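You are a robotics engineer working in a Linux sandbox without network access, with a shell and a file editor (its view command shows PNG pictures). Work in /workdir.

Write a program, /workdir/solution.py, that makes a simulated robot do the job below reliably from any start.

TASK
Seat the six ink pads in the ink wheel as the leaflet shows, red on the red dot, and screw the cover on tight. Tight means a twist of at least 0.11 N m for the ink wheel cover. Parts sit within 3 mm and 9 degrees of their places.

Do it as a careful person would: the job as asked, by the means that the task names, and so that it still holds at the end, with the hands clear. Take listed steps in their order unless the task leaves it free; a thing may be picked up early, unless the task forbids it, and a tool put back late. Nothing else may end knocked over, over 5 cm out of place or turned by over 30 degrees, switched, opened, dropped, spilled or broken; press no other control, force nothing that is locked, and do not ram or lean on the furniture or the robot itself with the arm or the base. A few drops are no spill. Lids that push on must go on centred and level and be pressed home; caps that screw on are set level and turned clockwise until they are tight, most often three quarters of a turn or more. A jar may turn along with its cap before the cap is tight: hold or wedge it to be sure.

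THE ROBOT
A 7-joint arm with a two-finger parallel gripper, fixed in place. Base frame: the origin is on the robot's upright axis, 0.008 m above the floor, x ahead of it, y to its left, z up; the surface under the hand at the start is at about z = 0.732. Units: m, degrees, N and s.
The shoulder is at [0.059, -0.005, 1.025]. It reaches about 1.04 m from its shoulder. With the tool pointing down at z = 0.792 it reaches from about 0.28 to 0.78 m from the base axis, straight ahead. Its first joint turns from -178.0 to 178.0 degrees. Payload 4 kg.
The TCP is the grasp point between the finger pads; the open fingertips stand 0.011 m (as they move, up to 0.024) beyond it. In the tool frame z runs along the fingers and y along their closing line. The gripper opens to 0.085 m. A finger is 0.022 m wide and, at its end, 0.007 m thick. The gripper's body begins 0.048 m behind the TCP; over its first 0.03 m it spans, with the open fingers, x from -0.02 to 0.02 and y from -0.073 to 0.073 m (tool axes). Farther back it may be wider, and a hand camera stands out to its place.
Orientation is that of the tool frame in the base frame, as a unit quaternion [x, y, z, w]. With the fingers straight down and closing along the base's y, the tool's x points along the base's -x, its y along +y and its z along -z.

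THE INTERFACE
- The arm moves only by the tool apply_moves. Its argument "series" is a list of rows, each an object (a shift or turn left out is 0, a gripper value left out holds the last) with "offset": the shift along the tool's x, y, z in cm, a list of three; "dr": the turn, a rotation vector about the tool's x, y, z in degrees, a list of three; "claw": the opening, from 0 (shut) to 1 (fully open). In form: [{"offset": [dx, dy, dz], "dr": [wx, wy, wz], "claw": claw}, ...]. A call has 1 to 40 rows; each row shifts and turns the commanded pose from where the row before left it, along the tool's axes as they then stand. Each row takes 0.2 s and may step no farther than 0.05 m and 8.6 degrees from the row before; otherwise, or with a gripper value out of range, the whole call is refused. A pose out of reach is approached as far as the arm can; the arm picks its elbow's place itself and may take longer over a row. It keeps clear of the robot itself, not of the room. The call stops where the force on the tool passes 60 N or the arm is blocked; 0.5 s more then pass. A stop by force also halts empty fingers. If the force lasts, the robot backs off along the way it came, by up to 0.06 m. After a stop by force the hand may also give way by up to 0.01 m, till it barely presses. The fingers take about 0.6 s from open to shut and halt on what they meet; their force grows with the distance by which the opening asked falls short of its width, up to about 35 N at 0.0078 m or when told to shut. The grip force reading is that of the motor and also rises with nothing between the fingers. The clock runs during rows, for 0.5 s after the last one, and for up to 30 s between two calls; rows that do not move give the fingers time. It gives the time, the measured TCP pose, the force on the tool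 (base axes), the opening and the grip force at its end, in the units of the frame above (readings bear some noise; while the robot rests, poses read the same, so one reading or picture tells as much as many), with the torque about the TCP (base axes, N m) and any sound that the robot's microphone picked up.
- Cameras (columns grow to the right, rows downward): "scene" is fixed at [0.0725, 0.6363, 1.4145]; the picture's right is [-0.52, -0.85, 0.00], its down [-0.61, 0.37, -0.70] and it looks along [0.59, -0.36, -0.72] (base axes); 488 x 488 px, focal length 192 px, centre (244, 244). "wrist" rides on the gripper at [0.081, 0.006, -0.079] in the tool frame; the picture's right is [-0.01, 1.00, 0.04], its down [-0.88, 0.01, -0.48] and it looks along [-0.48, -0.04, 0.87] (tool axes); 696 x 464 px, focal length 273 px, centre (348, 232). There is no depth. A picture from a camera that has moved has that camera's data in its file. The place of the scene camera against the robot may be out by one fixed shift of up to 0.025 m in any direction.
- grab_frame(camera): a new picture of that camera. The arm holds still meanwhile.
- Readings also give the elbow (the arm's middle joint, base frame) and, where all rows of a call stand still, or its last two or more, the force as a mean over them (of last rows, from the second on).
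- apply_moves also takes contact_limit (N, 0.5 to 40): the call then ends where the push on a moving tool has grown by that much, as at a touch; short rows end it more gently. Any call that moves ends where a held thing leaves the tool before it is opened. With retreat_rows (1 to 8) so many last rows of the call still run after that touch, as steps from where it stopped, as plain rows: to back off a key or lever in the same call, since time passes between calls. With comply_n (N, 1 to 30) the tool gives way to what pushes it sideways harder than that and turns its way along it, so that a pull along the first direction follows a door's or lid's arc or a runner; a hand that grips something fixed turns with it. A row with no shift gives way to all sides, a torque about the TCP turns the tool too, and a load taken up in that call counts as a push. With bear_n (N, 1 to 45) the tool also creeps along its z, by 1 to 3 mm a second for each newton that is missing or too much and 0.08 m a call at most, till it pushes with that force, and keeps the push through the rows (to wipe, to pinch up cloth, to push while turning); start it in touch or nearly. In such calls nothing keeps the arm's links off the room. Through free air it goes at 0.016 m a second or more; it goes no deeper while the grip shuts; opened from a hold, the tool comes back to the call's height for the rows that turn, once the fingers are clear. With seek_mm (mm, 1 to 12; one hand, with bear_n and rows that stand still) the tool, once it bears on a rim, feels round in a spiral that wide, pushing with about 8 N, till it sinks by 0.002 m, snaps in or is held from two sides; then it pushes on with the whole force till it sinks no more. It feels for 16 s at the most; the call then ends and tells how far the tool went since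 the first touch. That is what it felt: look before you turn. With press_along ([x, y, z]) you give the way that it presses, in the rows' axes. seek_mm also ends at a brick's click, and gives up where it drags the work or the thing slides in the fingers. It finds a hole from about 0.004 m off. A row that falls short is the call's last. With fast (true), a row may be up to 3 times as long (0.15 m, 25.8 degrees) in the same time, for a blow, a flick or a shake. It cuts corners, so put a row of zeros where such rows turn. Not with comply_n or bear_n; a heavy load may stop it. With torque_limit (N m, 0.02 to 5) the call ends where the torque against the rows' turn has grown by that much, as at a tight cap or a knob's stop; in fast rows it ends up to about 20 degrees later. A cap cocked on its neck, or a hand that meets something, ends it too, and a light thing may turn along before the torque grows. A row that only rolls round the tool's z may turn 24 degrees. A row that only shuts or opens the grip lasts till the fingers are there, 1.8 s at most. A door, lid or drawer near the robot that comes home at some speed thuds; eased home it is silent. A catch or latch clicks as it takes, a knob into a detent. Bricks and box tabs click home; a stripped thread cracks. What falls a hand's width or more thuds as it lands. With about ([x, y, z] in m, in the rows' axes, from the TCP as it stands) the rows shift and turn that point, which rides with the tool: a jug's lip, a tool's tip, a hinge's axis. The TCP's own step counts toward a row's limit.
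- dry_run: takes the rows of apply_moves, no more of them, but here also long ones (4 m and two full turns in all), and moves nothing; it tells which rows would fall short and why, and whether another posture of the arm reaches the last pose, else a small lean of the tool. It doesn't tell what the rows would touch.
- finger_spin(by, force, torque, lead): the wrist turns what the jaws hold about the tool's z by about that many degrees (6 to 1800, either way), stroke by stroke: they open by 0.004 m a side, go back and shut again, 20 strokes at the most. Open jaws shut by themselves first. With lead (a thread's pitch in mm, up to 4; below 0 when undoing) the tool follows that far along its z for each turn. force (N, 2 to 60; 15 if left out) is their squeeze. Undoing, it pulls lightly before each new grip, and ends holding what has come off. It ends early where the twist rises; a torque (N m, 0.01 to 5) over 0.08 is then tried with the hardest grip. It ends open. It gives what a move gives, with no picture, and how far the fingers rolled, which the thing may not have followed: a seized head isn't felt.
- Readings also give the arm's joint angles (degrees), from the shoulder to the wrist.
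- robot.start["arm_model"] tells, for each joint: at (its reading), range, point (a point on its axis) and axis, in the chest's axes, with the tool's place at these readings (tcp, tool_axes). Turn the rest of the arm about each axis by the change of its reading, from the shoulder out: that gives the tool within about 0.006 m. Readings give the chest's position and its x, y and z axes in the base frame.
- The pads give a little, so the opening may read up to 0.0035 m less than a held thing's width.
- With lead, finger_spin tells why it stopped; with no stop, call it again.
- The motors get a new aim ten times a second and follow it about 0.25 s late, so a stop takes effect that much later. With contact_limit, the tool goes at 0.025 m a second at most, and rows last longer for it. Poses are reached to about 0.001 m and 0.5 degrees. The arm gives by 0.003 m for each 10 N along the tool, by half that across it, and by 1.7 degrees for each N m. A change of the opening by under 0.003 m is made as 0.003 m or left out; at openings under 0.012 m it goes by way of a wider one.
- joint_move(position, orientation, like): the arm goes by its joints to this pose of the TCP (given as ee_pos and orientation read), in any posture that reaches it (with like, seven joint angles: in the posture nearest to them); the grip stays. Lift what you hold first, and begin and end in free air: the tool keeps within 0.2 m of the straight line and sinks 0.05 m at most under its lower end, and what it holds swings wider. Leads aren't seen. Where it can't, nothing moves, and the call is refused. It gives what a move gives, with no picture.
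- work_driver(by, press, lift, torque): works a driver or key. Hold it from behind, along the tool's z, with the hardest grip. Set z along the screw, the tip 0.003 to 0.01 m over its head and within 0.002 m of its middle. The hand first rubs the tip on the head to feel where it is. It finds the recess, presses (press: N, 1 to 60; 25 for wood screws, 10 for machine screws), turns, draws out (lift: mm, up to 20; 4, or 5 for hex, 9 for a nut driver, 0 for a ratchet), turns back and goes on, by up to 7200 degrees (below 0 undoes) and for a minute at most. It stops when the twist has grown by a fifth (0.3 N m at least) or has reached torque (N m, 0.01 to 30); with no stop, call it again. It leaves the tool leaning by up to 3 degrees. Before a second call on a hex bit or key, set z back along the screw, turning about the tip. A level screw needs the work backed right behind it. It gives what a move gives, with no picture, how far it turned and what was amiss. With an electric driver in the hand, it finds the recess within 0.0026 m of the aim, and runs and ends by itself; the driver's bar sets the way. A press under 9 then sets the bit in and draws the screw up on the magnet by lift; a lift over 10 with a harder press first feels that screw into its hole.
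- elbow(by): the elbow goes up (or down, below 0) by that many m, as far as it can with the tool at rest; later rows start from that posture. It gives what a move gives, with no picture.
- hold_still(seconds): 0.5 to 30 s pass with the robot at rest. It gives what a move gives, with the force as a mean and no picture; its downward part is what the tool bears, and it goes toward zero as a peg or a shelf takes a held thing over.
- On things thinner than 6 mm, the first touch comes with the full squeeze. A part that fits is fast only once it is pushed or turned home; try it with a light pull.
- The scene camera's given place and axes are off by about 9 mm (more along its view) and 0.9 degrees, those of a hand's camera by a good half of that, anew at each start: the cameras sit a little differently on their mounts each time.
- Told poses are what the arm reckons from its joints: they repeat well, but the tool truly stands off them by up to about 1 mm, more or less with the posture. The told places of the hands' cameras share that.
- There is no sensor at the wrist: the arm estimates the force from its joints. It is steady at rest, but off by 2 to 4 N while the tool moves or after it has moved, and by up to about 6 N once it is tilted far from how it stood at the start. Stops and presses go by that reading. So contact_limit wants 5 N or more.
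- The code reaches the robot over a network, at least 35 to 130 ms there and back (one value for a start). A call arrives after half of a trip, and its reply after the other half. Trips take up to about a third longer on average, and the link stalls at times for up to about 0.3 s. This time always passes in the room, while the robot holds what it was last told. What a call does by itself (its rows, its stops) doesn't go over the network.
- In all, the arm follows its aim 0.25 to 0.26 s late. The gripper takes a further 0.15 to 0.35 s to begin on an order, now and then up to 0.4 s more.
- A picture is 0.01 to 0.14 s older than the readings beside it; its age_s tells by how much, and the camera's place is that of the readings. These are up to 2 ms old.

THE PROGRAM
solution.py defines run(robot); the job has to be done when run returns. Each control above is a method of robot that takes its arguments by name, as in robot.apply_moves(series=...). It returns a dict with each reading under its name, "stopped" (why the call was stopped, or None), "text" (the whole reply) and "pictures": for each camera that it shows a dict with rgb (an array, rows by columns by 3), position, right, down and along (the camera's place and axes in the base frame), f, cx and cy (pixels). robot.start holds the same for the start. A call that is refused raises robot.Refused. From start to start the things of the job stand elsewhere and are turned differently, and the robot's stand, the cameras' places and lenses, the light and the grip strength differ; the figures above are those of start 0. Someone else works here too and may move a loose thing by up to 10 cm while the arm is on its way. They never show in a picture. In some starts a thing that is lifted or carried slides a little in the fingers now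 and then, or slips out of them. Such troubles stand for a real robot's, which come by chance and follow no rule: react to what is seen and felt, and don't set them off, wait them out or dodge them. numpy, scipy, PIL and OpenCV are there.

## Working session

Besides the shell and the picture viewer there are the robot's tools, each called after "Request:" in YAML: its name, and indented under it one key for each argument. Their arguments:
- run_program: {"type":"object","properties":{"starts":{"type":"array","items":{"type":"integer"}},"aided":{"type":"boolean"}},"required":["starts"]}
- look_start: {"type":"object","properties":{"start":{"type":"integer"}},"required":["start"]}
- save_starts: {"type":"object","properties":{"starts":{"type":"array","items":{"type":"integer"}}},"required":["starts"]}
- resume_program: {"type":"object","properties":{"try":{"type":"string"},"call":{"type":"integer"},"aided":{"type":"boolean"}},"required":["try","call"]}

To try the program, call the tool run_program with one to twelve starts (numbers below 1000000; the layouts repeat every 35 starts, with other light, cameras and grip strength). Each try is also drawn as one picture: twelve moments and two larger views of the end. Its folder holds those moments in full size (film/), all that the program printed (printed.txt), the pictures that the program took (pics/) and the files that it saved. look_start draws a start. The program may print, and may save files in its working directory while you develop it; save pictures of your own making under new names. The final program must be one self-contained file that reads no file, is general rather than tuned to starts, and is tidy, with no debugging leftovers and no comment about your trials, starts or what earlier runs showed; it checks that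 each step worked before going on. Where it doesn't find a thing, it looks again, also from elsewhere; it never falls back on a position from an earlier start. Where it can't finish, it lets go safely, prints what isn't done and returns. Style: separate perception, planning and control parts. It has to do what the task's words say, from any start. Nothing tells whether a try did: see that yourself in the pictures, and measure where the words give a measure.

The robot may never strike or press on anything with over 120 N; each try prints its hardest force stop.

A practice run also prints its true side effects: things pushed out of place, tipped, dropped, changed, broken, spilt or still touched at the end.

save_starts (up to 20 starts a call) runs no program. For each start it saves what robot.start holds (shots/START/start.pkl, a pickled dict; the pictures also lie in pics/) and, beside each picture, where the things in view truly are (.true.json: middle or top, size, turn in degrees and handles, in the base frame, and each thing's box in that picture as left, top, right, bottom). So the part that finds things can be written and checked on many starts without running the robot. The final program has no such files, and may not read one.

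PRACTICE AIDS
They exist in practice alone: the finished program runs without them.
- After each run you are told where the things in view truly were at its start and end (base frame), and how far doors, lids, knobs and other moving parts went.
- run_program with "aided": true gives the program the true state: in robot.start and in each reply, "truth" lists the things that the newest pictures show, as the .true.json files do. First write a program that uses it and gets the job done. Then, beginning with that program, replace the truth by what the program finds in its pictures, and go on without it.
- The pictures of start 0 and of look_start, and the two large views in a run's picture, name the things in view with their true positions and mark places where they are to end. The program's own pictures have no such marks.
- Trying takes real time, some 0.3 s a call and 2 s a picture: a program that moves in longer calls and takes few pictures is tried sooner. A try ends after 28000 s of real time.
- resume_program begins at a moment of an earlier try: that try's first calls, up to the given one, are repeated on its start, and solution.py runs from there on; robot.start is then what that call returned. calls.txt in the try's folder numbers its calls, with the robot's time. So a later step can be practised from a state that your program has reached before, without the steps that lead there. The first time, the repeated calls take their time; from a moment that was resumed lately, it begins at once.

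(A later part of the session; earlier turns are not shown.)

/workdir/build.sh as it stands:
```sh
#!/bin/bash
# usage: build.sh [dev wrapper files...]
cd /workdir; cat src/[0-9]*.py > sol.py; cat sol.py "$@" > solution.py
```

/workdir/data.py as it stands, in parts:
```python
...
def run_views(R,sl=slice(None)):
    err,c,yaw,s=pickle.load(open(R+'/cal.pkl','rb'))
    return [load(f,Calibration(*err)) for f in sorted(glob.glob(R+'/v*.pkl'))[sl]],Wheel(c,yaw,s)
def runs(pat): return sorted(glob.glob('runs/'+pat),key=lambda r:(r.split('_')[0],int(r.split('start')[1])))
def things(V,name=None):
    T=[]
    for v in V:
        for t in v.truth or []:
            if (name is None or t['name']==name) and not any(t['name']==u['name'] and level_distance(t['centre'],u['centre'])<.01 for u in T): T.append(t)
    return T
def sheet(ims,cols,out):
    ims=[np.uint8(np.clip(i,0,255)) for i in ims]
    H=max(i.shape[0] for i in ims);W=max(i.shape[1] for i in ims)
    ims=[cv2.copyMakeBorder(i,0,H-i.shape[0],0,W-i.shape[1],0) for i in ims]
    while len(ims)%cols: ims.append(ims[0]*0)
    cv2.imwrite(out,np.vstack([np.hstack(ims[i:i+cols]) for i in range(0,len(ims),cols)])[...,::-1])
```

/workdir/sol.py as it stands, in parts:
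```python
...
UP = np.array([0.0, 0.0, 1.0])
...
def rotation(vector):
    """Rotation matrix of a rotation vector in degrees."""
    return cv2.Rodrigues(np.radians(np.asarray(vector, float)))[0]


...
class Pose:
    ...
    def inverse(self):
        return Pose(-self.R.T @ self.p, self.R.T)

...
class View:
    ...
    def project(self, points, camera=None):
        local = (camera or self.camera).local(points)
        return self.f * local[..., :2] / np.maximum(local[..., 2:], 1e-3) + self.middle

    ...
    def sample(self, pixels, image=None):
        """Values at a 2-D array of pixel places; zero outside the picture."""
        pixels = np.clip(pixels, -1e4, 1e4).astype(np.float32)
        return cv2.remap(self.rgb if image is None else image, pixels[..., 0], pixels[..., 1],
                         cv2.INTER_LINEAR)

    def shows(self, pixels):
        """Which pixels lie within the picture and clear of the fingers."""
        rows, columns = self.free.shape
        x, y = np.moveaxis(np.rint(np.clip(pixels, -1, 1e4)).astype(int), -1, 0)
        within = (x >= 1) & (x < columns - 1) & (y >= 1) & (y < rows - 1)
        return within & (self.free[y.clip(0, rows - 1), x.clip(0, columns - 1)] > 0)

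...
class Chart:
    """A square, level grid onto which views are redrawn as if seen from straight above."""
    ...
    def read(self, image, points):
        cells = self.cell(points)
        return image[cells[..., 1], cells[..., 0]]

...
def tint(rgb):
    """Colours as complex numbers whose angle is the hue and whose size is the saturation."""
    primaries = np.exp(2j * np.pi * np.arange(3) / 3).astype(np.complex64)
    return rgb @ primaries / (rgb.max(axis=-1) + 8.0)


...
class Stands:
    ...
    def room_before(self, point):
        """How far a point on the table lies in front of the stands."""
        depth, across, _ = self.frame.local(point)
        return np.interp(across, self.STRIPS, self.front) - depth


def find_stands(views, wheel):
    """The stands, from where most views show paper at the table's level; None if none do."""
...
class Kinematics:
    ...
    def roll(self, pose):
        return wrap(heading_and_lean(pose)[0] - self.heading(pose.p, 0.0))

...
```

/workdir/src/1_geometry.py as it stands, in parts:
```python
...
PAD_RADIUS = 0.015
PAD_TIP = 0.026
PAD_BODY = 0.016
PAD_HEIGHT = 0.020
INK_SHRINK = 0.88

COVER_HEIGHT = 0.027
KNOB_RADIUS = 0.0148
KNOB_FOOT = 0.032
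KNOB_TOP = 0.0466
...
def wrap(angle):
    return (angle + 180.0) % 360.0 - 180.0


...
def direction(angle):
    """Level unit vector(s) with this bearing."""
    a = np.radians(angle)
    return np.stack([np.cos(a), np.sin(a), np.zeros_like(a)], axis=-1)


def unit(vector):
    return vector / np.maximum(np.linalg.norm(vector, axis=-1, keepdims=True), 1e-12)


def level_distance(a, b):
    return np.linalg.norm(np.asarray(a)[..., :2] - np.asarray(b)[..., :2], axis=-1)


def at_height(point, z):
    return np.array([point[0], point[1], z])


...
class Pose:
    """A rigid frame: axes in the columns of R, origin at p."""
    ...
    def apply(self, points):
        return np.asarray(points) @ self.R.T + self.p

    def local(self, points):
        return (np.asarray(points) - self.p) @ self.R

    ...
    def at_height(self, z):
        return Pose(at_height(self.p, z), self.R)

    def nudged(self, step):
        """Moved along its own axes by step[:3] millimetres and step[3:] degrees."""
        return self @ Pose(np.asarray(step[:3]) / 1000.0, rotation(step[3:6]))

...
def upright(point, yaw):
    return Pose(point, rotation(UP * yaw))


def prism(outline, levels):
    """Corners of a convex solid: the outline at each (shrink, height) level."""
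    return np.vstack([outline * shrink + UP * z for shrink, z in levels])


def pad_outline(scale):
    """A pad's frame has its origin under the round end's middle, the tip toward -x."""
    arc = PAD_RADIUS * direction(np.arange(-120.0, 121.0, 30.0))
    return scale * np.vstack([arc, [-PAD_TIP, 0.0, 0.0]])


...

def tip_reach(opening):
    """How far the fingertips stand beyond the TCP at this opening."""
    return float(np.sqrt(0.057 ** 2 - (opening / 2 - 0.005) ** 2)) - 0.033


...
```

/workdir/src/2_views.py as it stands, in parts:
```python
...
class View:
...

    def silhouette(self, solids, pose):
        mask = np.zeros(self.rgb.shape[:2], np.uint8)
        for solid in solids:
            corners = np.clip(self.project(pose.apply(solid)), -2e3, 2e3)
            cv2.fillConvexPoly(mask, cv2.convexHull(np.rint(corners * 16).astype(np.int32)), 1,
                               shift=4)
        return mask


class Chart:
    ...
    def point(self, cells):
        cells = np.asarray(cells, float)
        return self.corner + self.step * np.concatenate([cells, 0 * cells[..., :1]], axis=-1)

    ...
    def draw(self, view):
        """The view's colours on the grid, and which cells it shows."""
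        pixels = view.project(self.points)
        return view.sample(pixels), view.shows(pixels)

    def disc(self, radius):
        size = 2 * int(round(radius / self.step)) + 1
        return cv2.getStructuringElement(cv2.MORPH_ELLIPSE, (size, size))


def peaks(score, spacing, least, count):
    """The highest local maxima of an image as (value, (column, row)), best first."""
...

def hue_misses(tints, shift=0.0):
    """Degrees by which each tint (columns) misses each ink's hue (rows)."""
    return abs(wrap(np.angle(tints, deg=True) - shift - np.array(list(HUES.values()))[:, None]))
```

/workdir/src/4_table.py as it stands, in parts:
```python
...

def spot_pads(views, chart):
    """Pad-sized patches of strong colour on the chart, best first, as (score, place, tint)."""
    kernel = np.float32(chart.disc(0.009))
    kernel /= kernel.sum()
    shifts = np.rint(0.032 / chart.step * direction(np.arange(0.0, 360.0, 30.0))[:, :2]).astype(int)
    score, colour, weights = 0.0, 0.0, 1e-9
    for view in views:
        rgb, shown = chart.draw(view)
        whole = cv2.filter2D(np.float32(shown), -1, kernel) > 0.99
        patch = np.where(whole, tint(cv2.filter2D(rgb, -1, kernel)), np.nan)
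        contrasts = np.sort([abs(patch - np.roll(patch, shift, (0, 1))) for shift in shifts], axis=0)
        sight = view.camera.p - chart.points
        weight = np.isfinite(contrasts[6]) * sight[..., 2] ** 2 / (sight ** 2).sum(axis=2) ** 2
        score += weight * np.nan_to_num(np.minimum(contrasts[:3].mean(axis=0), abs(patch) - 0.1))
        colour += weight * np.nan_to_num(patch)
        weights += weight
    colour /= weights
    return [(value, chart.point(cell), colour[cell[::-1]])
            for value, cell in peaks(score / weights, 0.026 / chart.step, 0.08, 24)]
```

```bash
cd /workdir && python - <<'E'
p='src/1_geometry.py';s=open(p).read()
old=s[s.index("def pad_outline"):s.index("def tip_reach")]
new='''def pad_solid(scale):
    """A pad's frame has its origin under the round end's middle, the tip toward -x."""
    outline = np.vstack([PAD_RADIUS * direction(np.arange(-120.0, 121.0, 30.0)), [-PAD_TIP, 0.0, 0.0]])
    return scale * prism(outline, [(1.0, 0.0), (1.0, PAD_BODY), (INK_SHRINK, PAD_HEIGHT)])


def knob_solid(scale):
    """The cover's frame has its origin in the middle of its lower rim."""
    outline = KNOB_RADIUS * direction(np.arange(0.0, 360.0, 30.0))
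    return scale * prism(outline, [(1.0, KNOB_FOOT), (1.0, KNOB_TOP - 0.0012), (0.92, KNOB_TOP)])


'''
s=s.replace(old,new);open(p,'w').write(s)
p='src/4_table.py';s=open(p).read()
s=s.replace("""        patch = np.where(whole, tint(cv2.filter2D(rgb, -1, kernel)), np.nan)
""","""        tints = tint(rgb)
        patch = cv2.filter2D(tints.real, -1, kernel) + 1j * cv2.filter2D(tints.imag, -1, kernel)
        patch[~whole] = np.nan
""");open(p,'w').write(s)
E
cat > src/5_fit.py <<'E'
# ---- fitting a solid's outline ------------------------------------------------------

def inkiness(view, colour):
    """For each pixel, from 0 to 1, how much it has this tint."""
    turned = tint(view.rgb) / colour
    return np.float32(np.clip(turned.real - 1.5 * abs(turned.imag), 0.0, 1.0))


def outline(view, solid, pose, count=64):
    """Points of a convex solid, evenly along its outline in a view, and their outward normals."""
    corners = view.project(pose.apply(solid))
    hull = cv2.convexHull(np.float32(corners), returnPoints=False)[:, 0]
    hull = np.append(hull, hull[0])
    sides = np.diff(corners[hull], axis=0)
    run = np.r_[0.0, np.linalg.norm(sides, axis=1).cumsum()]
    stops = (np.arange(count) + 0.5) / count * run[-1]
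    points = np.column_stack([np.interp(stops, run, solid[hull, axis]) for axis in range(3)])
    return points, unit(sides[np.searchsorted(run, stops) - 1, ::-1] * (1, -1))


def find_edges(view, likeness, pixels, outward, span):
    """How far out along each normal the likeness ends (pixels), and how sharply (0 if hidden)."""
    steps = 0.5 * np.arange(-int(2 * span) - 7, int(2 * span) + 8)
    lines = pixels[:, None] + steps[:, None] * outward[:, None]
    fall = ndimage.correlate1d(view.sample(lines, likeness), np.r_[[1 / 6] * 6, 0.0, [-1 / 6] * 6], axis=1)
    shown = ndimage.minimum_filter1d(view.shows(lines), 7, axis=1)
    best = (fall * shown * (abs(steps) <= span) * (1.0 - 0.3 * (steps / span) ** 2)).argmax(axis=1)
    change = (np.gradient(np.sqrt(view.sample(lines)), axis=1) ** 2).sum(axis=2)
    change = change * np.exp(-0.5 * ((steps - steps[best, None]) / 1.5) ** 2)
    strength = np.maximum(fall[np.arange(len(best)), best], 1e-3) * shown[:, len(steps) // 2]
    return change @ steps / (change.sum(axis=1) + 1e-9), strength


@dataclass
class Fit:
    """A solid's pose, and which share of its visible outline lies on clear edges."""
    pose: Pose
    support: float


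def settle(solid, guess, sightings, spans, freedom):
    """Draw a solid's outline onto the edges in (view, likeness) pairs.

    spans: how far to search at each pass (mm); freedom: the expected error of the guess along
    and about its own axes (mm and degrees).
    """
    step = np.zeros(6)
    for span in spans:
        pose = guess.nudged(step)
        probes = [guess.nudged(step + probe) for probe in 0.1 * np.eye(6)]
        slopes, misses, strengths, grains = [], [], [], []
        for view, likeness in sightings:
            points, outward = outline(view, solid, pose)
            pixels = view.project(pose.apply(points))
            grain = 1000 * view.camera.local(pose.p)[2] / view.f
            miss, strength = find_edges(view, likeness, pixels, outward, max(span / grain, 2.0))
            moved = view.project([probe.apply(points) for probe in probes]) - pixels
            slopes.append(10 * (moved * outward).sum(axis=2).T)
            misses.append(miss)
            strengths.append(strength)
            grains.append(np.full(len(miss), grain))
        slopes, misses, strengths, grains = map(np.concatenate, (slopes, misses, strengths, grains))
        clear, left = np.minimum(strengths / 0.25, 1.0), misses
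        prior = 1.0 / np.square(freedom)
        for _ in range(3):
            weighted = slopes.T * clear ** 2 / (1.0 + (left / np.maximum(0.25 * span / grains, 0.5)) ** 2)
            change = np.linalg.solve(weighted @ slopes + np.diag(prior), weighted @ misses - prior * step)
            left = misses - slopes @ change
        step += change
    support = (clear * np.exp(-0.5 * left ** 2)).sum() / max((strengths > 0).sum(), 20)
    return Fit(guess.nudged(step), support)


def fit_pad(views, place, colour, scale):
    """The pose of the pad of this tint that lies about here."""
    solid = pad_solid(scale)
    sightings = [(view, inkiness(view, colour)) for view in views]
    middle = scale * np.array([-0.002, 0.0, PAD_HEIGHT / 2])
    guesses = [upright(place, yaw) @ Pose(-middle) for yaw in range(0, 360, 45)]
    fits = [settle(solid, guess, sightings, (9, 6, 4, 2), (9, 9, 5, 3, 3, 30)) for guess in guesses]
    fits = [settle(solid, fit.pose, sightings, (4, 3, 2, 1, 1), (5, 5, 5, 15, 15, 15))
            for fit in sorted(fits, key=lambda fit: -fit.support)[:2]]
    fit = max(fits, key=lambda fit: fit.support)
    return fit


E
./build.sh; cat > padset.py <<'E'
from data import *
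def cases(pat='011*'):
    for R in runs(pat):
        V,w=run_views(R)
        tags=[v.tag for v in V if isinstance(v.tag,tuple)][::3]
        for tag in tags:
            U=[v for v in V if v.tag==tag]
            ts=[[t for t in v.truth if t['name']==tag[0] and level_distance(t['centre'],tag[1])<.002] for v in U]
            if all(ts): yield R,U,w,ts[0][0]
def overlay(v,solid,pose,size=110,k=2):
    u=v.project(pose.apply(solid.mean(0)));im=cv2.resize(cv2.getRectSubPix(v.rgb,(size,size),(float(u[0]),float(u[1]))),None,fx=k,fy=k,interpolation=cv2.INTER_CUBIC)
    pts,_=outline(v,solid,pose)
    for q in (v.project(pose.apply(pts))-u+size/2)*k-.5:
        x,y=np.rint(q).astype(int).clip(0,size*k-1);im[y,x]=255
    return im
E
cat > t.py <<'E'
from padset import *
import time
rows=[];F=[];t0=time.time()
for R,U,w,t in cases():
    if 'pad' not in t['name']: continue
    C=spot_pads(U,Chart(at_height(t['centre'],w.mat_z+.009),.08,.002))
    sc,p,col=min(C,key=lambda c:level_distance(c[1],t['centre']))
    f=fit_pad(U,p,col,w.scale);P=f.pose
    d=1000*(P.apply(w.scale*np.array([-.0055,0,.01]))-t['centre'])
    base=min((P.p[2]-w.mat_z,P.p[2]-w.table_z),key=abs)*1000
    rows.append(np.r_[int(R.split('start')[1]),sc,np.angle(col,deg=True),1000*level_distance(p,t['centre']),f.support,d,wrap(P.yaw-t['yaw']-90),P.tilt,t['tilt'],base])
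    F.append([overlay(v,pad_solid(w.scale),P) for v in U])
rows=np.array(rows);np.set_printoptions(precision=2);print(len(rows),(time.time()-t0)/len(rows))
fl=rows[rows[:,10]==0];print('flat mean',fl.mean(0),'\nstd',fl.std(0),'\nmax',abs(fl).max(0))
print(rows[rows[:,10]>0]);o=np.argsort(rows[:,4])[:8];print(rows[o])
sheet(sum([F[i] for i in o],[]),6,'pics/a.png')
E
python t.py
```

```text
71 0.17787554566289338
flat mean [ 11.62   0.38 -12.02   3.14   0.81   0.34  -0.    -0.41  -0.13   4.87   0.    -0.82] 
std [ 6.41  0.09 89.36  2.46  0.09  0.57  0.51  0.76  1.07  3.27  0.    0.78] 
max [ 21.     0.6  139.23  10.     0.93   1.65   1.42   2.08   3.61  13.27   0.     2.48]
[[  2.     0.4    7.44   2.     0.79   1.2    0.89  -1.12   0.25  10.26  12.     2.92]
 [  8.     0.55  53.15   2.     0.87   1.61   0.91   0.61  -0.72  15.15  15.    -2.98]
 [ 12.     0.25 134.4    2.83   0.62   0.17  -0.05  -1.54  -5.49   9.59   1.    -1.2 ]
 [ 15.     0.37   1.18   8.25   0.77  -0.34  -0.82   0.52   0.41   7.    12.     2.14]
 [ 15.     0.31  19.92  10.77   0.74   0.13   0.29   0.75  -2.74  14.44  13.     2.86]
 [ 18.     0.37  17.26   7.21   0.8   -0.04   0.16  -0.43   0.15  14.91  14.     2.76]
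 [ 18.     0.36  46.31   2.83   0.81  -0.43  -0.41   0.21   5.16  20.48  16.    -2.09]
 [ 18.     0.33 124.74   8.25   0.71   0.66  -0.52  -1.64   3.22  14.18  18.     2.31]
 [ 19.     0.51   9.86   2.     0.7    0.44  -0.68  -0.18  -0.2    7.99  11.    -2.7 ]
 [ 19.     0.49  28.45   8.94   0.72   0.33  -1.23  -1.48   4.42   9.15  19.     1.97]
 [ 21.     0.26 127.51   2.     0.69   0.25  -0.13  -1.04  -0.81   6.74   1.    -1.2 ]]
[[  19.      0.3   128.94    2.83    0.54   -0.18    0.03   -1.16   -3.61    7.69    0.     -0.8 ]
 [  15.      0.42 -133.62    2.      0.61   -0.19    0.25   -0.89   -0.48    7.82    0.     -1.33]
 [  12.      0.25  134.4     2.83    0.62    0.17   -0.05   -1.54   -5.49    9.59    1.     -1.2 ]
 [  14.      0.46 -130.56    0.      0.62    1.37   -0.91   -0.8     2.89   10.81    0.     -1.63]
 [  19.      0.42 -132.06    2.83    0.63    1.04   -1.42   -1.25    0.25    9.64    0.     -1.38]
 [  10.      0.4  -138.4     0.      0.64    0.78   -0.3    -1.27   -3.15   11.76    0.     -1.59]
 [   2.      0.36 -131.99    0.      0.64    1.29   -0.33   -0.89   -1.48   13.27    0.     -2.02]
 [  18.      0.39 -138.49    0.      0.67    0.34   -0.42   -0.39   -0.34    7.01    0.     -1.13]]
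```

View /workdir/pics/a.png

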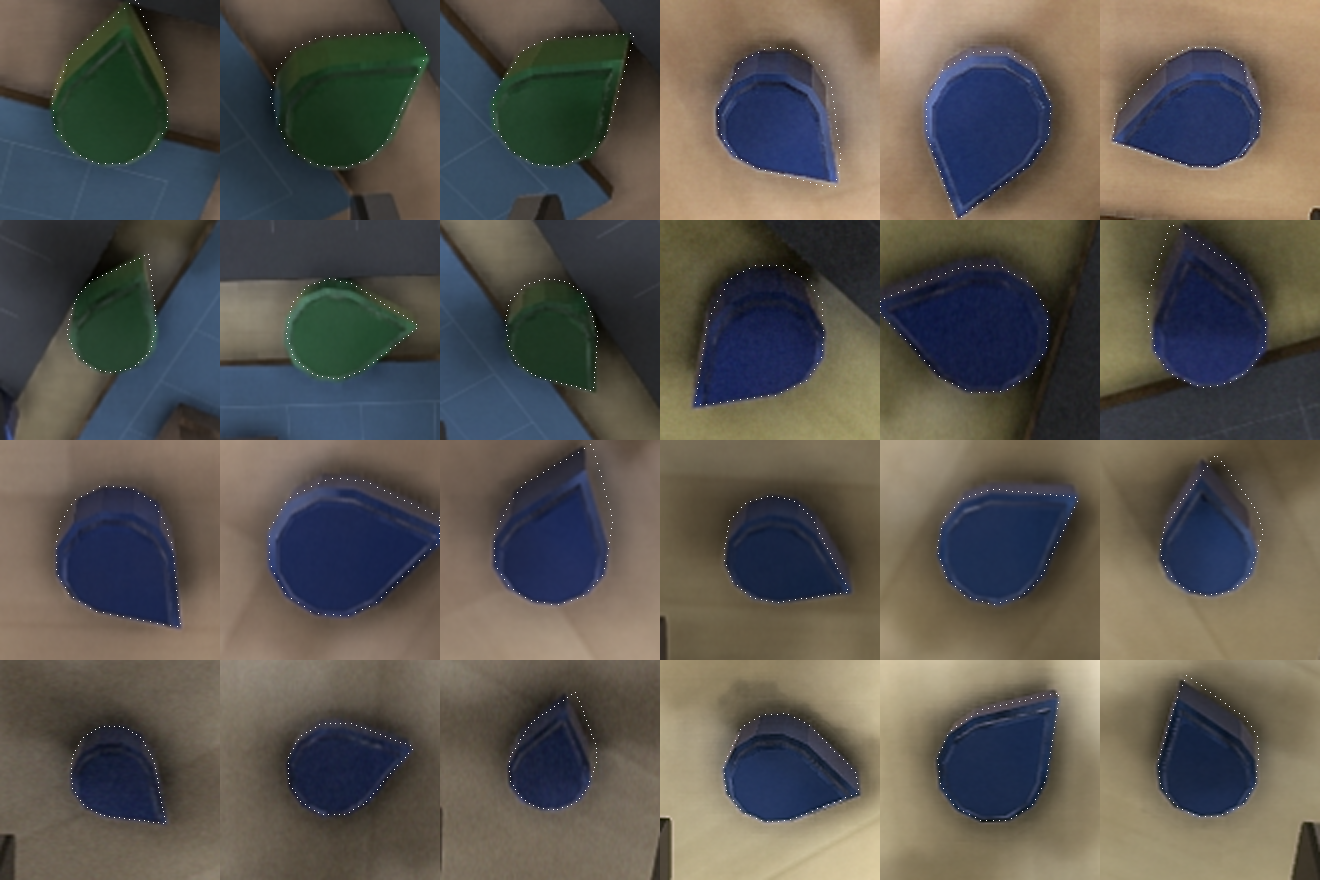

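```bash
cd /workdir && cat > t2.py <<'E'
from padset import *
ims=[]
for pat in ('011_start15','011_start20'):
  for R,U,w,t in list(cases(pat))[::2][:3]:
    v=U[0];u=v.project(np.array(t['centre']))
    im=cv2.resize(cv2.getRectSubPix(v.rgb,(100,100),(float(u[0]),float(u[1]))),None,fx=4.5,fy=4.5,interpolation=cv2.INTER_CUBIC)
    ims.append(im*1.5)
sheet(ims,3,'pics/a.png')
E
python t2.py
```

```text
(no output)
```

View /workdir/pics/a.png

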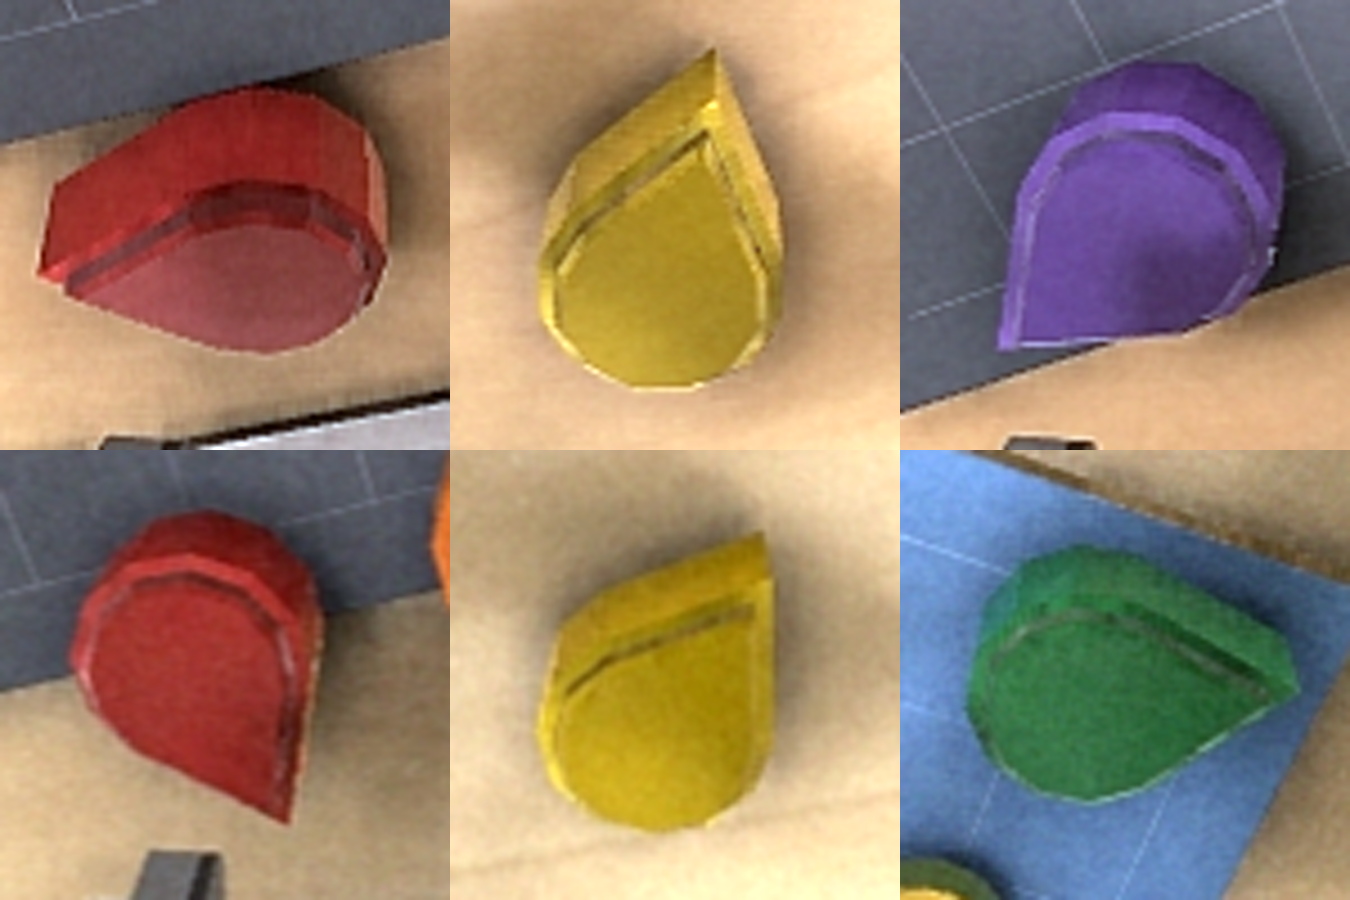

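```bash
cd /workdir && python - <<'E'
p='src/5_fit.py';s=open(p).read()
s=s.replace('''    """Points of a convex solid, evenly along its outline in a view, and their outward normals."""''','''    """Points of a prism along its outline in a view, and their outward normals.

    Sides that are seen at a glancing angle mirror the ground, so their edges are left out.
    """''')
s=s.replace('''    return points, unit(sides[np.searchsorted(run, stops) - 1, ::-1] * (1, -1))
''','''    outward = unit(sides[np.searchsorted(run, stops) - 1, ::-1] * (1, -1))
    eye = pose.local(view.camera.p)
    near_end = (points[:, 2] - solid[:, 2].mean()) * eye[2] > 0
    facing = abs(outward @ (pose.R[:, 2] @ view.camera.R)[:2] - (outward * (view.project(pose.apply(points)) - view.middle)).sum(axis=1) / view.f * (pose.R[:, 2] @ view.camera.R)[2])
    keep = near_end | (facing > FACING)
    return points[keep], outward[keep]
''').replace("def inkiness","FACING=0.4\ndef inkiness")
open(p,'w').write(s)
E
./build.sh; cat > t2.py <<'E'
from padset import *
import sol
def solid(q):
    r,tip,body,ri,ti,h,rb,tb=q/1000
    o=lambda r,t,z:np.vstack([r*direction(np.arange(-120.,121,30)),[-t,0,0]])+UP*z
    return np.vstack([o(rb,tb,0),o(r,tip,body),o(ri,ti,h)])
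q=np.array([15,26,16,13.2,22.9,20,15,26.]);D=[]
for R,U,w,t in cases():
    if 'pad' not in t['name'] or t['tilt']>0: continue
    sc,p,col=min(spot_pads(U,Chart(at_height(t['centre'],w.mat_z+.009),.08,.002)),key=lambda c:level_distance(c[1],t['centre']))
    z=min((w.mat_z,w.table_z),key=lambda z:abs(z-t['foot_top_z'][0]))
    D.append([[(v,inkiness(v,col)) for v in U],w.scale,upright(at_height(t['centre'],z)+.0055*direction(t['yaw']+90),t['yaw']+90)])
for it in range(5):
    A=[];B=[];sup=[]
    for d in D:
        f=settle(solid(q)*d[1],d[2],d[0],(1,1),(3,3,.001,.001,.001,5));P=d[2]=f.pose;sup.append(f.support)
        for v,l in d[0]:
            S=solid(q)*d[1];pts,n=outline(v,S,P);px=v.project(P.apply(pts));m,st=find_edges(v,l,px,n,2.)
            c=v.project(P.apply(S));k=np.argsort(-(n@c.T),axis=1)[:,:2]
            dd=np.linalg.norm(c[k]-px[:,None],axis=2);wt=dd[:,::-1]/dd.sum(1,keepdims=True)
            J=np.array([(((v.project(P.apply(solid(q+e)*d[1]))-c)[k]*wt[...,None]).sum(1)*n).sum(1)*10 for e in .1*np.eye(8)]).T
            W=np.minimum(st/.25,1)/np.sqrt(1+(m/.7)**2);A.append(J*W[:,None]);B.append(m*W)
    A=np.vstack(A);B=np.concatenate(B);q=q+np.linalg.solve(A.T@A+np.eye(8)*5,A.T@B);print(q,np.mean(sup),B.std())
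E
python t2.py
```

```text
[15.056 26.095 15.879 13.423 23.361 19.069 14.54  25.569] 0.786604962988481 0.3949461325367612
[15.09  26.129 15.783 13.348 23.383 18.839 14.313 25.314] 0.8546178486664341 0.3610155910456534
[15.117 26.176 15.66  13.242 23.243 18.798 14.223 25.123] 0.875246357704465 0.3474465860093033
[15.136 26.216 15.555 13.156 23.104 18.808 14.192 25.039] 0.8822058176430415 0.34172926353665983
[15.15  26.251 15.46  13.125 23.034 18.792 14.19  25.009] 0.8854935851314759 0.3399112317109657
```

```bash
cd /workdir && cat > t.py <<'E'
from padset import *
import sol
D=[]
for R,U,w,t in cases():
    if 'pad' not in t['name']: continue
    C=spot_pads(U,Chart(at_height(t['centre'],w.mat_z+.009),.08,.002))
    D.append((R,U,w,t,min(C,key=lambda c:level_distance(c[1],t['centre']))))
o=np.vstack([PAD_RADIUS * direction(np.arange(-120.0, 121.0, 30.0)), [-PAD_TIP, 0.0, 0.0]])
np.set_printoptions(precision=2)
for name,lv in [('taper',[(.95,0),(1.01,.0155),(.88,.0188)]),('chamf',[(1,.0012),(1.005,.0158),(.88,.0188)])]:
  sol.pad_solid=lambda s:s*prism(o,lv)
  for sol.FACING in (0,.3,.4,.5):
    rows=[]
    for R,U,w,t,(sc,p,col) in D:
        f=fit_pad(U,p,col,w.scale);P=f.pose
        d=1000*(P.apply(w.scale*np.array([-.0055,0,.01]))-t['centre'])
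        base=min((P.p[2]-w.mat_z,P.p[2]-w.table_z),key=abs)*1000
        rows.append(np.r_[f.support,d,wrap(P.yaw-t['yaw']-90),P.tilt,t['tilt'],base])
    rows=np.array(rows);fl=rows[rows[:,6]<2];tl=rows[rows[:,6]>2]
    print(name,sol.FACING,fl.mean(0),fl.std(0),fl[:,5].max().round(1),tl[:,5]-tl[:,6])
E
python t.py
```

```text
taper 0 [ 0.83  0.26  0.19  0.08 -0.34  3.11  0.03 -0.27] [0.08 0.52 0.51 0.64 1.04 1.73 0.18 0.64] 8.4 [-1.66  3.95 -1.07  2.47 -2.31  2.72 -2.19 -0.1   0.88]
taper 0.3 [ 0.89  0.27  0.19  0.12 -0.28  2.8   0.03 -0.24] [0.05 0.52 0.46 0.64 0.8  1.75 0.18 0.58] 7.1 [-0.83  3.42 -0.81  2.5   0.3  -0.47 -1.1   0.81 -0.01]
taper 0.4 [ 0.91  0.25  0.15  0.13 -0.18  2.73  0.03 -0.23] [0.04 0.52 0.46 0.64 0.87 1.58 0.18 0.57] 8.4 [-0.81 -4.92 -1.7   2.4  -0.43 -1.06 -1.47  0.97 -1.12]
taper 0.5 [ 0.91  0.23  0.14  0.17 -0.07  3.07  0.03 -0.2 ] [0.03 0.53 0.47 0.61 0.83 1.84 0.18 0.55] 9.8 [ 2.97 -4.82 -2.89  2.32 -2.05 -1.16 -2.65  1.87 -2.62]
chamf 0 [ 0.84  0.3   0.07 -0.02 -0.29  2.73  0.03 -0.4 ] [0.1  0.51 0.47 0.66 1.17 2.24 0.18 0.62] 10.6 [-1.85  1.84 -2.24  1.2   0.59  1.39 -0.81  0.15 -0.74]
chamf 0.3 [ 0.9   0.28  0.15  0.07 -0.28  2.74  0.03 -0.31] [0.05 0.5  0.45 0.68 1.12 1.99 0.18 0.57] 12.1 [-1.38  1.2  -2.68  2.06 -1.21 -1.19 -2.24  1.08 -2.88]
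chamf 0.4 [ 0.91  0.27  0.14  0.09 -0.13  2.61  0.03 -0.27] [0.04 0.52 0.45 0.64 0.88 1.58 0.18 0.56] 8.1 [-1.75 -0.29 -2.77  2.08 -0.91 -2.32 -2.29  1.46 -2.78]
chamf 0.5 [ 0.91  0.24  0.15  0.1  -0.05  2.81  0.03 -0.26] [0.04 0.53 0.45 0.65 0.87 1.7  0.18 0.57] 9.0 [ 0.48 -0.56 -3.65  1.36 -0.91 -2.45 -3.54  2.01 -3.65]
```

```bash
cd /workdir && python - <<'E'
p='src/1_geometry.py';s=open(p).read()
s=s.replace("[(1.0, 0.0), (1.0, PAD_BODY), (INK_SHRINK, PAD_HEIGHT)]","[(1.0, 0.0012), (1.005, PAD_BODY), (0.88, PAD_HEIGHT - 0.0012)]").replace("PAD_BODY = 0.016","PAD_BODY = 0.0158").replace("INK_SHRINK = 0.88\n","")
open(p,'w').write(s)
p='src/5_fit.py';s=open(p).read()
old=s[s.index("    eye = pose.local"):s.index("def find_edges")]
new='''    sight = unit(pose.local(view.camera.p) - points)
    on_near_end = (points[:, 2] - solid[:, 2].mean()) * sight[:, 2] > 0
    chords = np.diff(solid[hull], axis=0)[side]
    facing = abs(np.cross(unit(chords * (1, 1, 0)), sight)[:, 2])
    keep = on_near_end | ((facing > 0.35) & (chords[:, 2] == 0))
    return points[keep], outward[keep]


'''
s=s.replace(old,new).replace("FACING=0.4\n","").replace("""    outward = unit(sides[np.searchsorted(run, stops) - 1, ::-1] * (1, -1))""","""    side = np.searchsorted(run, stops) - 1
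    outward = unit(sides[side, ::-1] * (1, -1))""")
s+='''def best_views(views, place, count):
    """The views that show this place whole and largest."""
    around = place + 0.022 * direction(np.arange(0.0, 360.0, 45.0))
    views = [view for view in views if view.shows(view.project(around)).all()]
    return sorted(views, key=lambda view: np.linalg.norm(view.camera.p - place) ** 2 / (view.camera.p - place)[2])[:count]


'''
open(p,'w').write(s)
E
./build.sh; sed -i 's/^for name,lv in .*/for name in "a":/; s/^  sol.pad_solid.*//; s/in (0,.3,.4,.5)/in (0,)/' t.py; python t.py
cat > t2.py <<'E'
from data import *
import time
for R in runs('011*'):
    n=13 if '011' in R else 8
    V,w=run_views(R,slice(0,n));st=find_stands(V,w);t0=time.time()
    C=spot_pads(V,Chart(at_height(w.centre,w.mat_z+.009),.5,.003))
    C=[c for c in C if st.room_before(c[1])>0][:14]
    T=things(V);P=things(V,'petal ink pad');good=[];bad=[]
    for sc,p,t in C:
        U=best_views(V,p,4)
        if not U: continue
        f=fit_pad(U,p,t,w.scale);p=f.pose.apply((-.0055,0,.01))
        u=min(T,key=lambda t:level_distance(t['centre'],p));d=level_distance(u['centre'],p)
        (good if u['name']=='petal ink pad' and d<.02 else bad).append((int(sc*100),int(np.angle(t,deg=True)+60)%360-60,int(f.support*100),int(d*1000),1000*(f.pose.p[2]-w.table_z)))
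    print(R[5:],len(good),' '.join('%d/%d/%d/%d'%g[:4] for g in sorted(good,key=lambda g:g[1])),'|',' '.join('%d/%d/%d/%d/%d'%g for g in sorted(bad,key=lambda g:-g[2])[:3]),round(time.time()-t0,1))
E
python t2.py
```

```text
a 0 [ 0.91  0.26  0.14  0.07 -0.27  2.64  0.03 -0.31] [0.05 0.51 0.45 0.67 1.13 2.22 0.18 0.57] 16.5 [-2.06 -0.53 -2.78  2.04 -0.83 -2.46 -2.34  1.12 -2.91]
011_start2 6 38/5/85/3 36/26/86/1 38/53/89/0 21/142/83/2 35/229/86/1 26/264/90/1 | 10/26/51/11/3 41/40/49/4/-1 15/10/44/11/22 2.2
011_start3 7 37/-8/92/0 15/7/96/0 39/13/97/0 36/46/93/0 22/128/90/0 34/223/74/1 22/259/89/1 | 15/21/46/15/19 36/36/41/6/-5 13/25/41/13/4 2.1
011_start5 6 48/3/95/0 50/23/96/0 46/51/89/0 26/131/72/2 37/228/91/1 26/266/96/0 | 39/35/48/5/0 22/6/43/5/20 15/17/43/2/13 2.2
011_start8 8 40/11/89/1 45/28/86/1 20/49/64/9 56/53/87/2 16/124/80/1 31/138/78/1 44/230/90/2 31/269/92/1 | 49/41/50/5/-2 19/27/44/12/19 17/29/44/6/21 2.3
011_start10 6 41/-9/89/0 44/13/95/1 47/44/89/0 27/124/87/1 36/223/88/1 25/260/91/2 | 41/42/77/4/-3 23/217/69/70/5 21/15/43/3/22 2.3
011_start12 6 45/3/81/1 39/23/91/1 50/51/96/1 24/138/83/1 37/228/95/0 28/263/92/0 | 13/43/65/82/0 44/36/61/4/0 19/215/38/67/-4 2.3
011_start14 7 56/11/90/0 40/29/88/0 14/35/64/7 40/55/84/0 34/143/88/0 46/231/79/0 34/267/95/0 | 13/23/42/17/21 57/46/40/6/-1 17/215/36/155/-7 2.1
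011_start15 6 38/0/84/0 29/19/91/0 37/49/89/0 27/133/88/0 42/227/94/1 30/262/92/0 | 16/32/57/142/-2 46/38/44/6/-2 16/21/42/14/18 2.4
011_start18 6 45/-5/95/0 34/16/91/0 37/47/91/0 33/128/93/0 38/224/92/0 28/262/92/0 | 17/26/42/11/-6 41/43/39/5/-5 21/210/38/136/-6 2.2
011_start19 8 47/8/80/0 48/28/78/1 55/51/89/0 15/51/89/0 29/132/81/0 15/172/43/6 42/229/81/0 30/270/95/0 | 46/42/41/5/-1 14/28/39/10/19 18/15/37/9/19 2.3
011_start20 9 14/-4/95/0 41/2/94/0 43/21/93/0 15/46/64/6 44/49/89/1 33/136/86/0 15/144/90/0 47/227/93/0 33/263/96/0 | 17/8/41/6/23 16/218/41/141/1 49/43/39/5/-1 2.3
011_start21 7 41/-4/91/0 32/16/84/0 29/48/85/1 25/128/85/1 15/193/42/6 36/224/94/0 28/262/92/0 | 50/44/57/5/0 13/217/41/25/2 18/219/37/62/-1 2.2
```

```bash
cd /workdir && cat > t2.py <<'E'
from padset import *
ims=[]
for R,U,w,t in cases():
    if 'cover' not in t['name']: continue
    P=upright(at_height(t['centre'],t['centre'][2]-t['size'][2]/2),t['yaw'])
    print(t['tilt'],end=' ')
    ims+=[overlay(v,knob_solid(w.scale),P,116,2) for v in U[::2]]
sheet(ims,6,'pics/a.png')
E
python t2.py
```

```text
0 0 0 0 0 0 0 0 0 0 0 0 
```

View /workdir/pics/a.png

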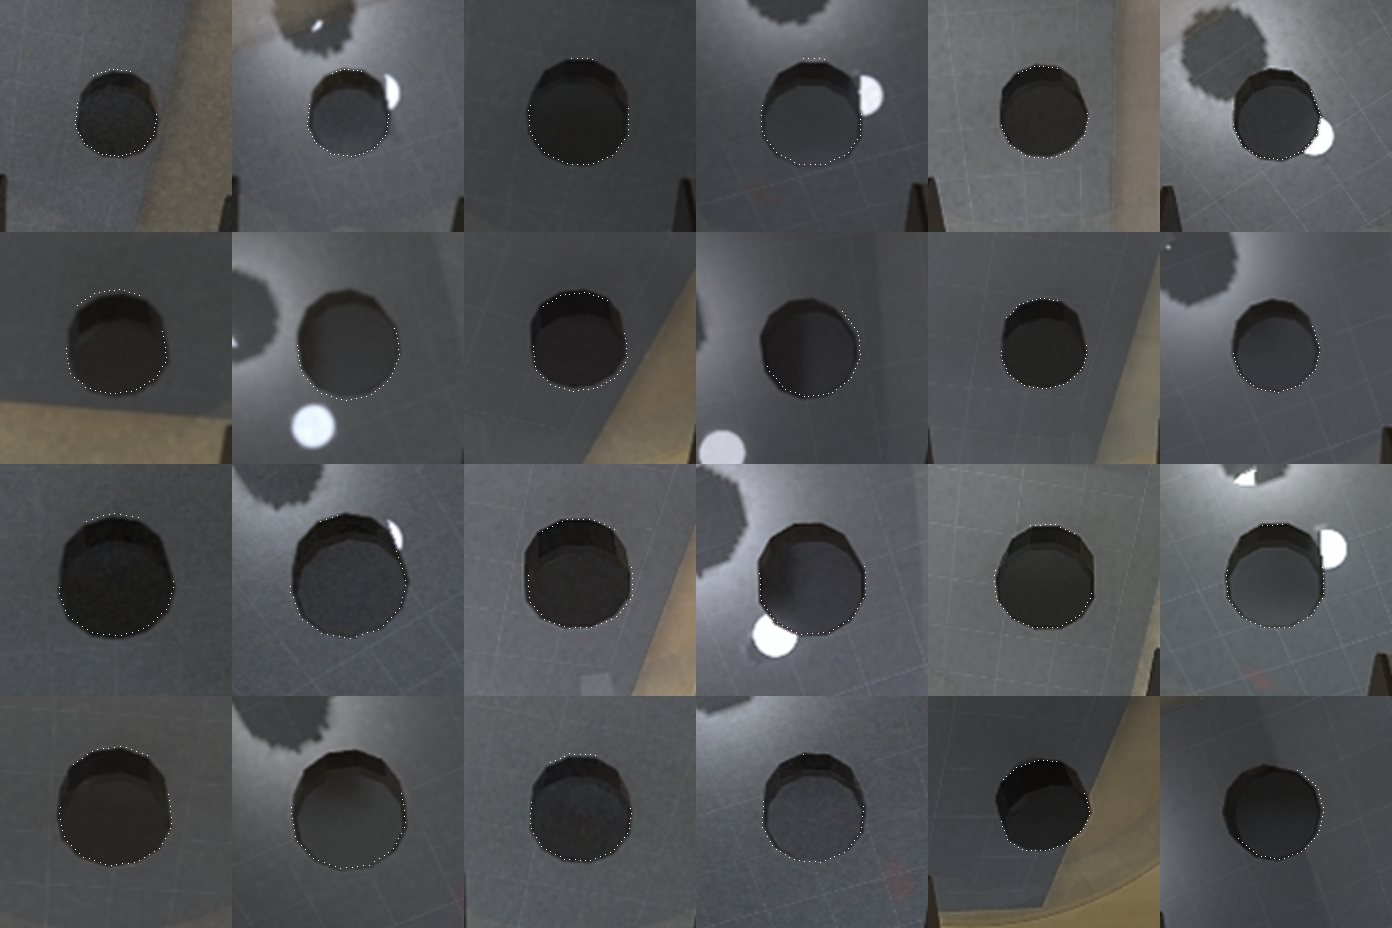

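```bash
cd /workdir && python - <<'E'
p='src/4_table.py';s=open(p).read()
s=s[:s.index("def spot_pads")]+'''def spot(views, chart, feature, contrast):
    """Small patches whose feature stands out all round, best first, as (score, place, feature)."""
    kernel = np.float32(chart.disc(0.009))
    kernel /= kernel.sum()
    shifts = np.rint(0.032 / chart.step * direction(np.arange(0.0, 360.0, 30.0))[:, :2]).astype(int)
    scores, values, weights = 0.0, 0.0, 1e-9
    for view in views:
        rgb, shown = chart.draw(view)
        image = feature(rgb).astype(np.complex64)
        patch = cv2.filter2D(image.real, -1, kernel) + 1j * cv2.filter2D(image.imag, -1, kernel)
        patch[cv2.filter2D(np.float32(shown), -1, kernel) < 0.99] = np.nan
        contrasts = np.sort([contrast(patch, np.roll(patch, shift, (0, 1))) for shift in shifts], axis=0)
        weight = np.isfinite(contrasts[6]) * view.detail(chart.points)
        scores += weight * np.nan_to_num(contrasts[:3].mean(axis=0))
        values += weight * np.nan_to_num(patch)
        weights += weight
    values /= weights
    return [(score, chart.point(cell), values[cell[::-1]])
            for score, cell in peaks(scores / weights, 0.026 / chart.step, 0.1, 24)]


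def spot_inks(views, chart):
    return spot(views, chart, tint, lambda patch, ground: np.minimum(abs(patch - ground), abs(patch) - 0.1))


def spot_dark(views, chart):
    return spot(views, chart, darkness, lambda patch, ground: (patch - ground).real)


'''
open(p,'w').write(s)
p='src/2_views.py';s=open(p).read()
s=s.replace('''    def silhouette(''','''    def detail(self, points):
        """How well the ground is seen at these points: better from near and from above."""
        sight = self.camera.p - points
        return sight[..., 2] ** 2 / (sight ** 2).sum(axis=-1) ** 2

    def silhouette(''')
s=s.replace('''def hue_misses''','''def inkiness(rgb, colour):
    """From 0 to 1, how much each colour has this tint."""
    turned = tint(rgb) / colour
    return np.float32(np.clip(turned.real - 1.5 * abs(turned.imag), 0.0, 1.0))


def darkness(rgb):
    return -np.log(rgb.max(axis=-1) + 5.0)


def hue_misses''')
open(p,'w').write(s)
p='src/5_fit.py';s=open(p).read()
s=s[:s.index("def inkiness")]+s[s.index("def outline"):s.index("def fit_pad")]
s+='''def best_fit(fits):
    return max(fits, key=lambda fit: fit.support)


def best_views(views, place):
    """Up to four views that show this place whole and best."""
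    around = place + 0.022 * direction(np.arange(0.0, 360.0, 45.0))
    views = [view for view in views if view.shows(view.project(around)).all()]
    return sorted(views, key=lambda view: -view.detail(place))[:4]


def fit_solid(solid, turns, place, sightings):
    """The pose of a solid that lies about here, turned about like one of these ways."""
    middle = Pose(solid.mean(axis=0))
    centred = solid - middle.p
    rough = [settle(centred, Pose(place, turn), sightings, (9, 6, 4, 2), (9, 9, 5, 3, 3, 30)) for turn in turns]
    fit = best_fit(settle(centred, fit.pose, sightings, (4, 3, 2, 1, 1), (5, 5, 5, 15, 15, 15))
                   for fit in sorted(rough, key=lambda fit: -fit.support)[:2])
    if fit.pose.tilt < 20:
        level = settle(centred, upright(fit.pose.p, fit.pose.yaw), sightings, (2, 1, 1), (5, 5, 5, 0.001, 0.001, 15))
        if level.support > fit.support - 0.012 * (8.0 - min(fit.pose.tilt, 7.0)):
            fit = level
    return Fit(fit.pose @ middle.inverse(), fit.support)


def fit_pad(views, place, colour, scale):
    sightings = [(view, inkiness(view.rgb, colour)) for view in views]
    return fit_solid(pad_solid(scale), [rotation(UP * yaw) for yaw in range(0, 360, 45)], place, sightings)


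def fit_cover(views, place, scale):
    sightings = [(view, darkness(view.rgb)) for view in views]
    return fit_solid(knob_solid(scale), [rotation(UP * yaw) for yaw in (0, 10, 20)], place, sightings)


'''
open(p,'w').write(s)
E
./build.sh; cat > t.py <<'E'
from padset import *
np.set_printoptions(precision=2)
rows=[]
for R,U,w,t in cases():
    if 'pad' in t['name']:
        sc,p,col=min(spot_inks(U,Chart(at_height(t['centre'],w.mat_z+.009),.08,.002)),key=lambda c:level_distance(c[1],t['centre']))
        f=fit_pad(U,p,col,w.scale);P=f.pose
        d=1000*(P.apply(w.scale*np.array([-.0055,0,.01]))-t['centre'])
        base=min((P.p[2]-w.mat_z,P.p[2]-w.table_z),key=abs)*1000
        rows.append(np.r_[f.support,d,wrap(P.yaw-t['yaw']-90),P.tilt,t['tilt'],base])
    else:
        C=spot_dark(U,Chart(at_height(t['centre'],w.mat_z+.04*w.scale),.08,.002));f=fit_cover(U,C[0][1],w.scale)
        V,_=run_views(R,slice(0,13));st=find_stands(V,w)
        C2=[c for c in spot_dark(V,Chart(at_height(w.centre,w.mat_z+.04*w.scale),.5,.003)) if st.room_before(c[1])>.03][:4]
        print(R[9:],'%.2f'%f.support,1000*(f.pose.p-at_height(t['centre'],w.mat_z)),'%.1f %.1f'%(f.pose.tilt,(f.pose.yaw-t['yaw']+15)%30-15),['%.2f/%d/%.2f'%(c[0],1000*level_distance(c[1],t['centre']),fit_cover(best_views(V,c[1]),c[1],w.scale).support if best_views(V,c[1]) else 0) for c in C2])
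rows=np.array(rows);fl=rows[rows[:,6]<2];tl=rows[rows[:,6]>2]
print(fl.mean(0),fl.std(0),fl[fl[:,5]>.1],tl[:,5]-tl[:,6],rows[:,0].min())
E
python t.py
```

```text
start2 0.97 [0.53 0.43 0.18] 0.0 0.2 ['0.84/11/0.97', '0.30/573/0.00', '0.27/558/0.22', '0.26/605/0.44']
start3 0.91 [-0.14 -0.48  0.51] 0.0 0.0 ['0.75/14/0.94', '0.74/456/0.36', '0.42/479/0.00', '0.39/625/0.49']
start5 0.95 [-4.51 -2.14  0.51] 7.0 0.3 ['0.86/9/0.97', '0.34/613/0.43', '0.31/657/0.28', '0.23/609/0.24']
start8 0.93 [0.58 1.02 0.28] 0.0 0.3 ['0.59/12/0.88', '0.28/617/0.42', '0.26/298/0.00', '0.23/619/0.35']
start10 0.97 [-0.95 -0.67  0.15] 0.0 -0.4 ['0.76/14/0.39', '0.54/601/0.00', '0.51/502/0.00', '0.40/558/0.00']
start12 0.98 [-0.08  0.21  0.43] 0.0 -0.3 ['0.68/11/0.95', '0.55/668/0.24', '0.48/526/0.42', '0.46/390/0.41']
start14 0.96 [0.64 0.28 0.17] 0.0 -0.4 ['0.86/12/0.94', '0.82/225/0.40', '0.35/776/0.28', '0.28/655/0.50']
start15 0.92 [-0.16 -0.72  0.57] 0.0 -0.4 ['1.01/13/0.99', '0.71/700/0.24', '0.53/481/0.00', '0.29/642/0.36']
start18 0.98 [0.06 0.66 0.67] 0.0 -0.6 ['0.95/12/0.98', '0.37/423/0.00', '0.32/656/0.43', '0.30/631/0.24']
start19 0.25 [-86.15 -49.16  -3.19] 0.0 5.6 ['0.68/11/0.98', '0.50/663/0.00', '0.43/467/0.00', '0.27/490/0.40']
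start20 0.93 [0.59 0.38 0.36] 0.0 0.2 ['0.69/10/0.96', '0.47/420/0.19', '0.44/608/0.47', '0.42/452/0.00']
start21 0.98 [-0.02  0.91  0.54] 0.0 -0.1 ['0.81/13/0.97', '0.31/763/0.55', '0.28/612/0.71', '0.23/793/0.16']
[ 0.9   0.26  0.13  0.06 -0.28  0.42  0.03 -0.3 ] [0.05 0.51 0.44 0.62 1.1  2.57 0.18 0.56] [[ 0.94 -0.41  0.16  0.6   0.06  6.44  0.    0.14]
 [ 0.71 -0.65  0.07 -1.48 -6.51 19.47  1.   -0.94]] [-2.23 -0.23 -2.79  2.13 -0.66 -2.29 -2.34  1.05 -3.93] 0.7098941131982505
```

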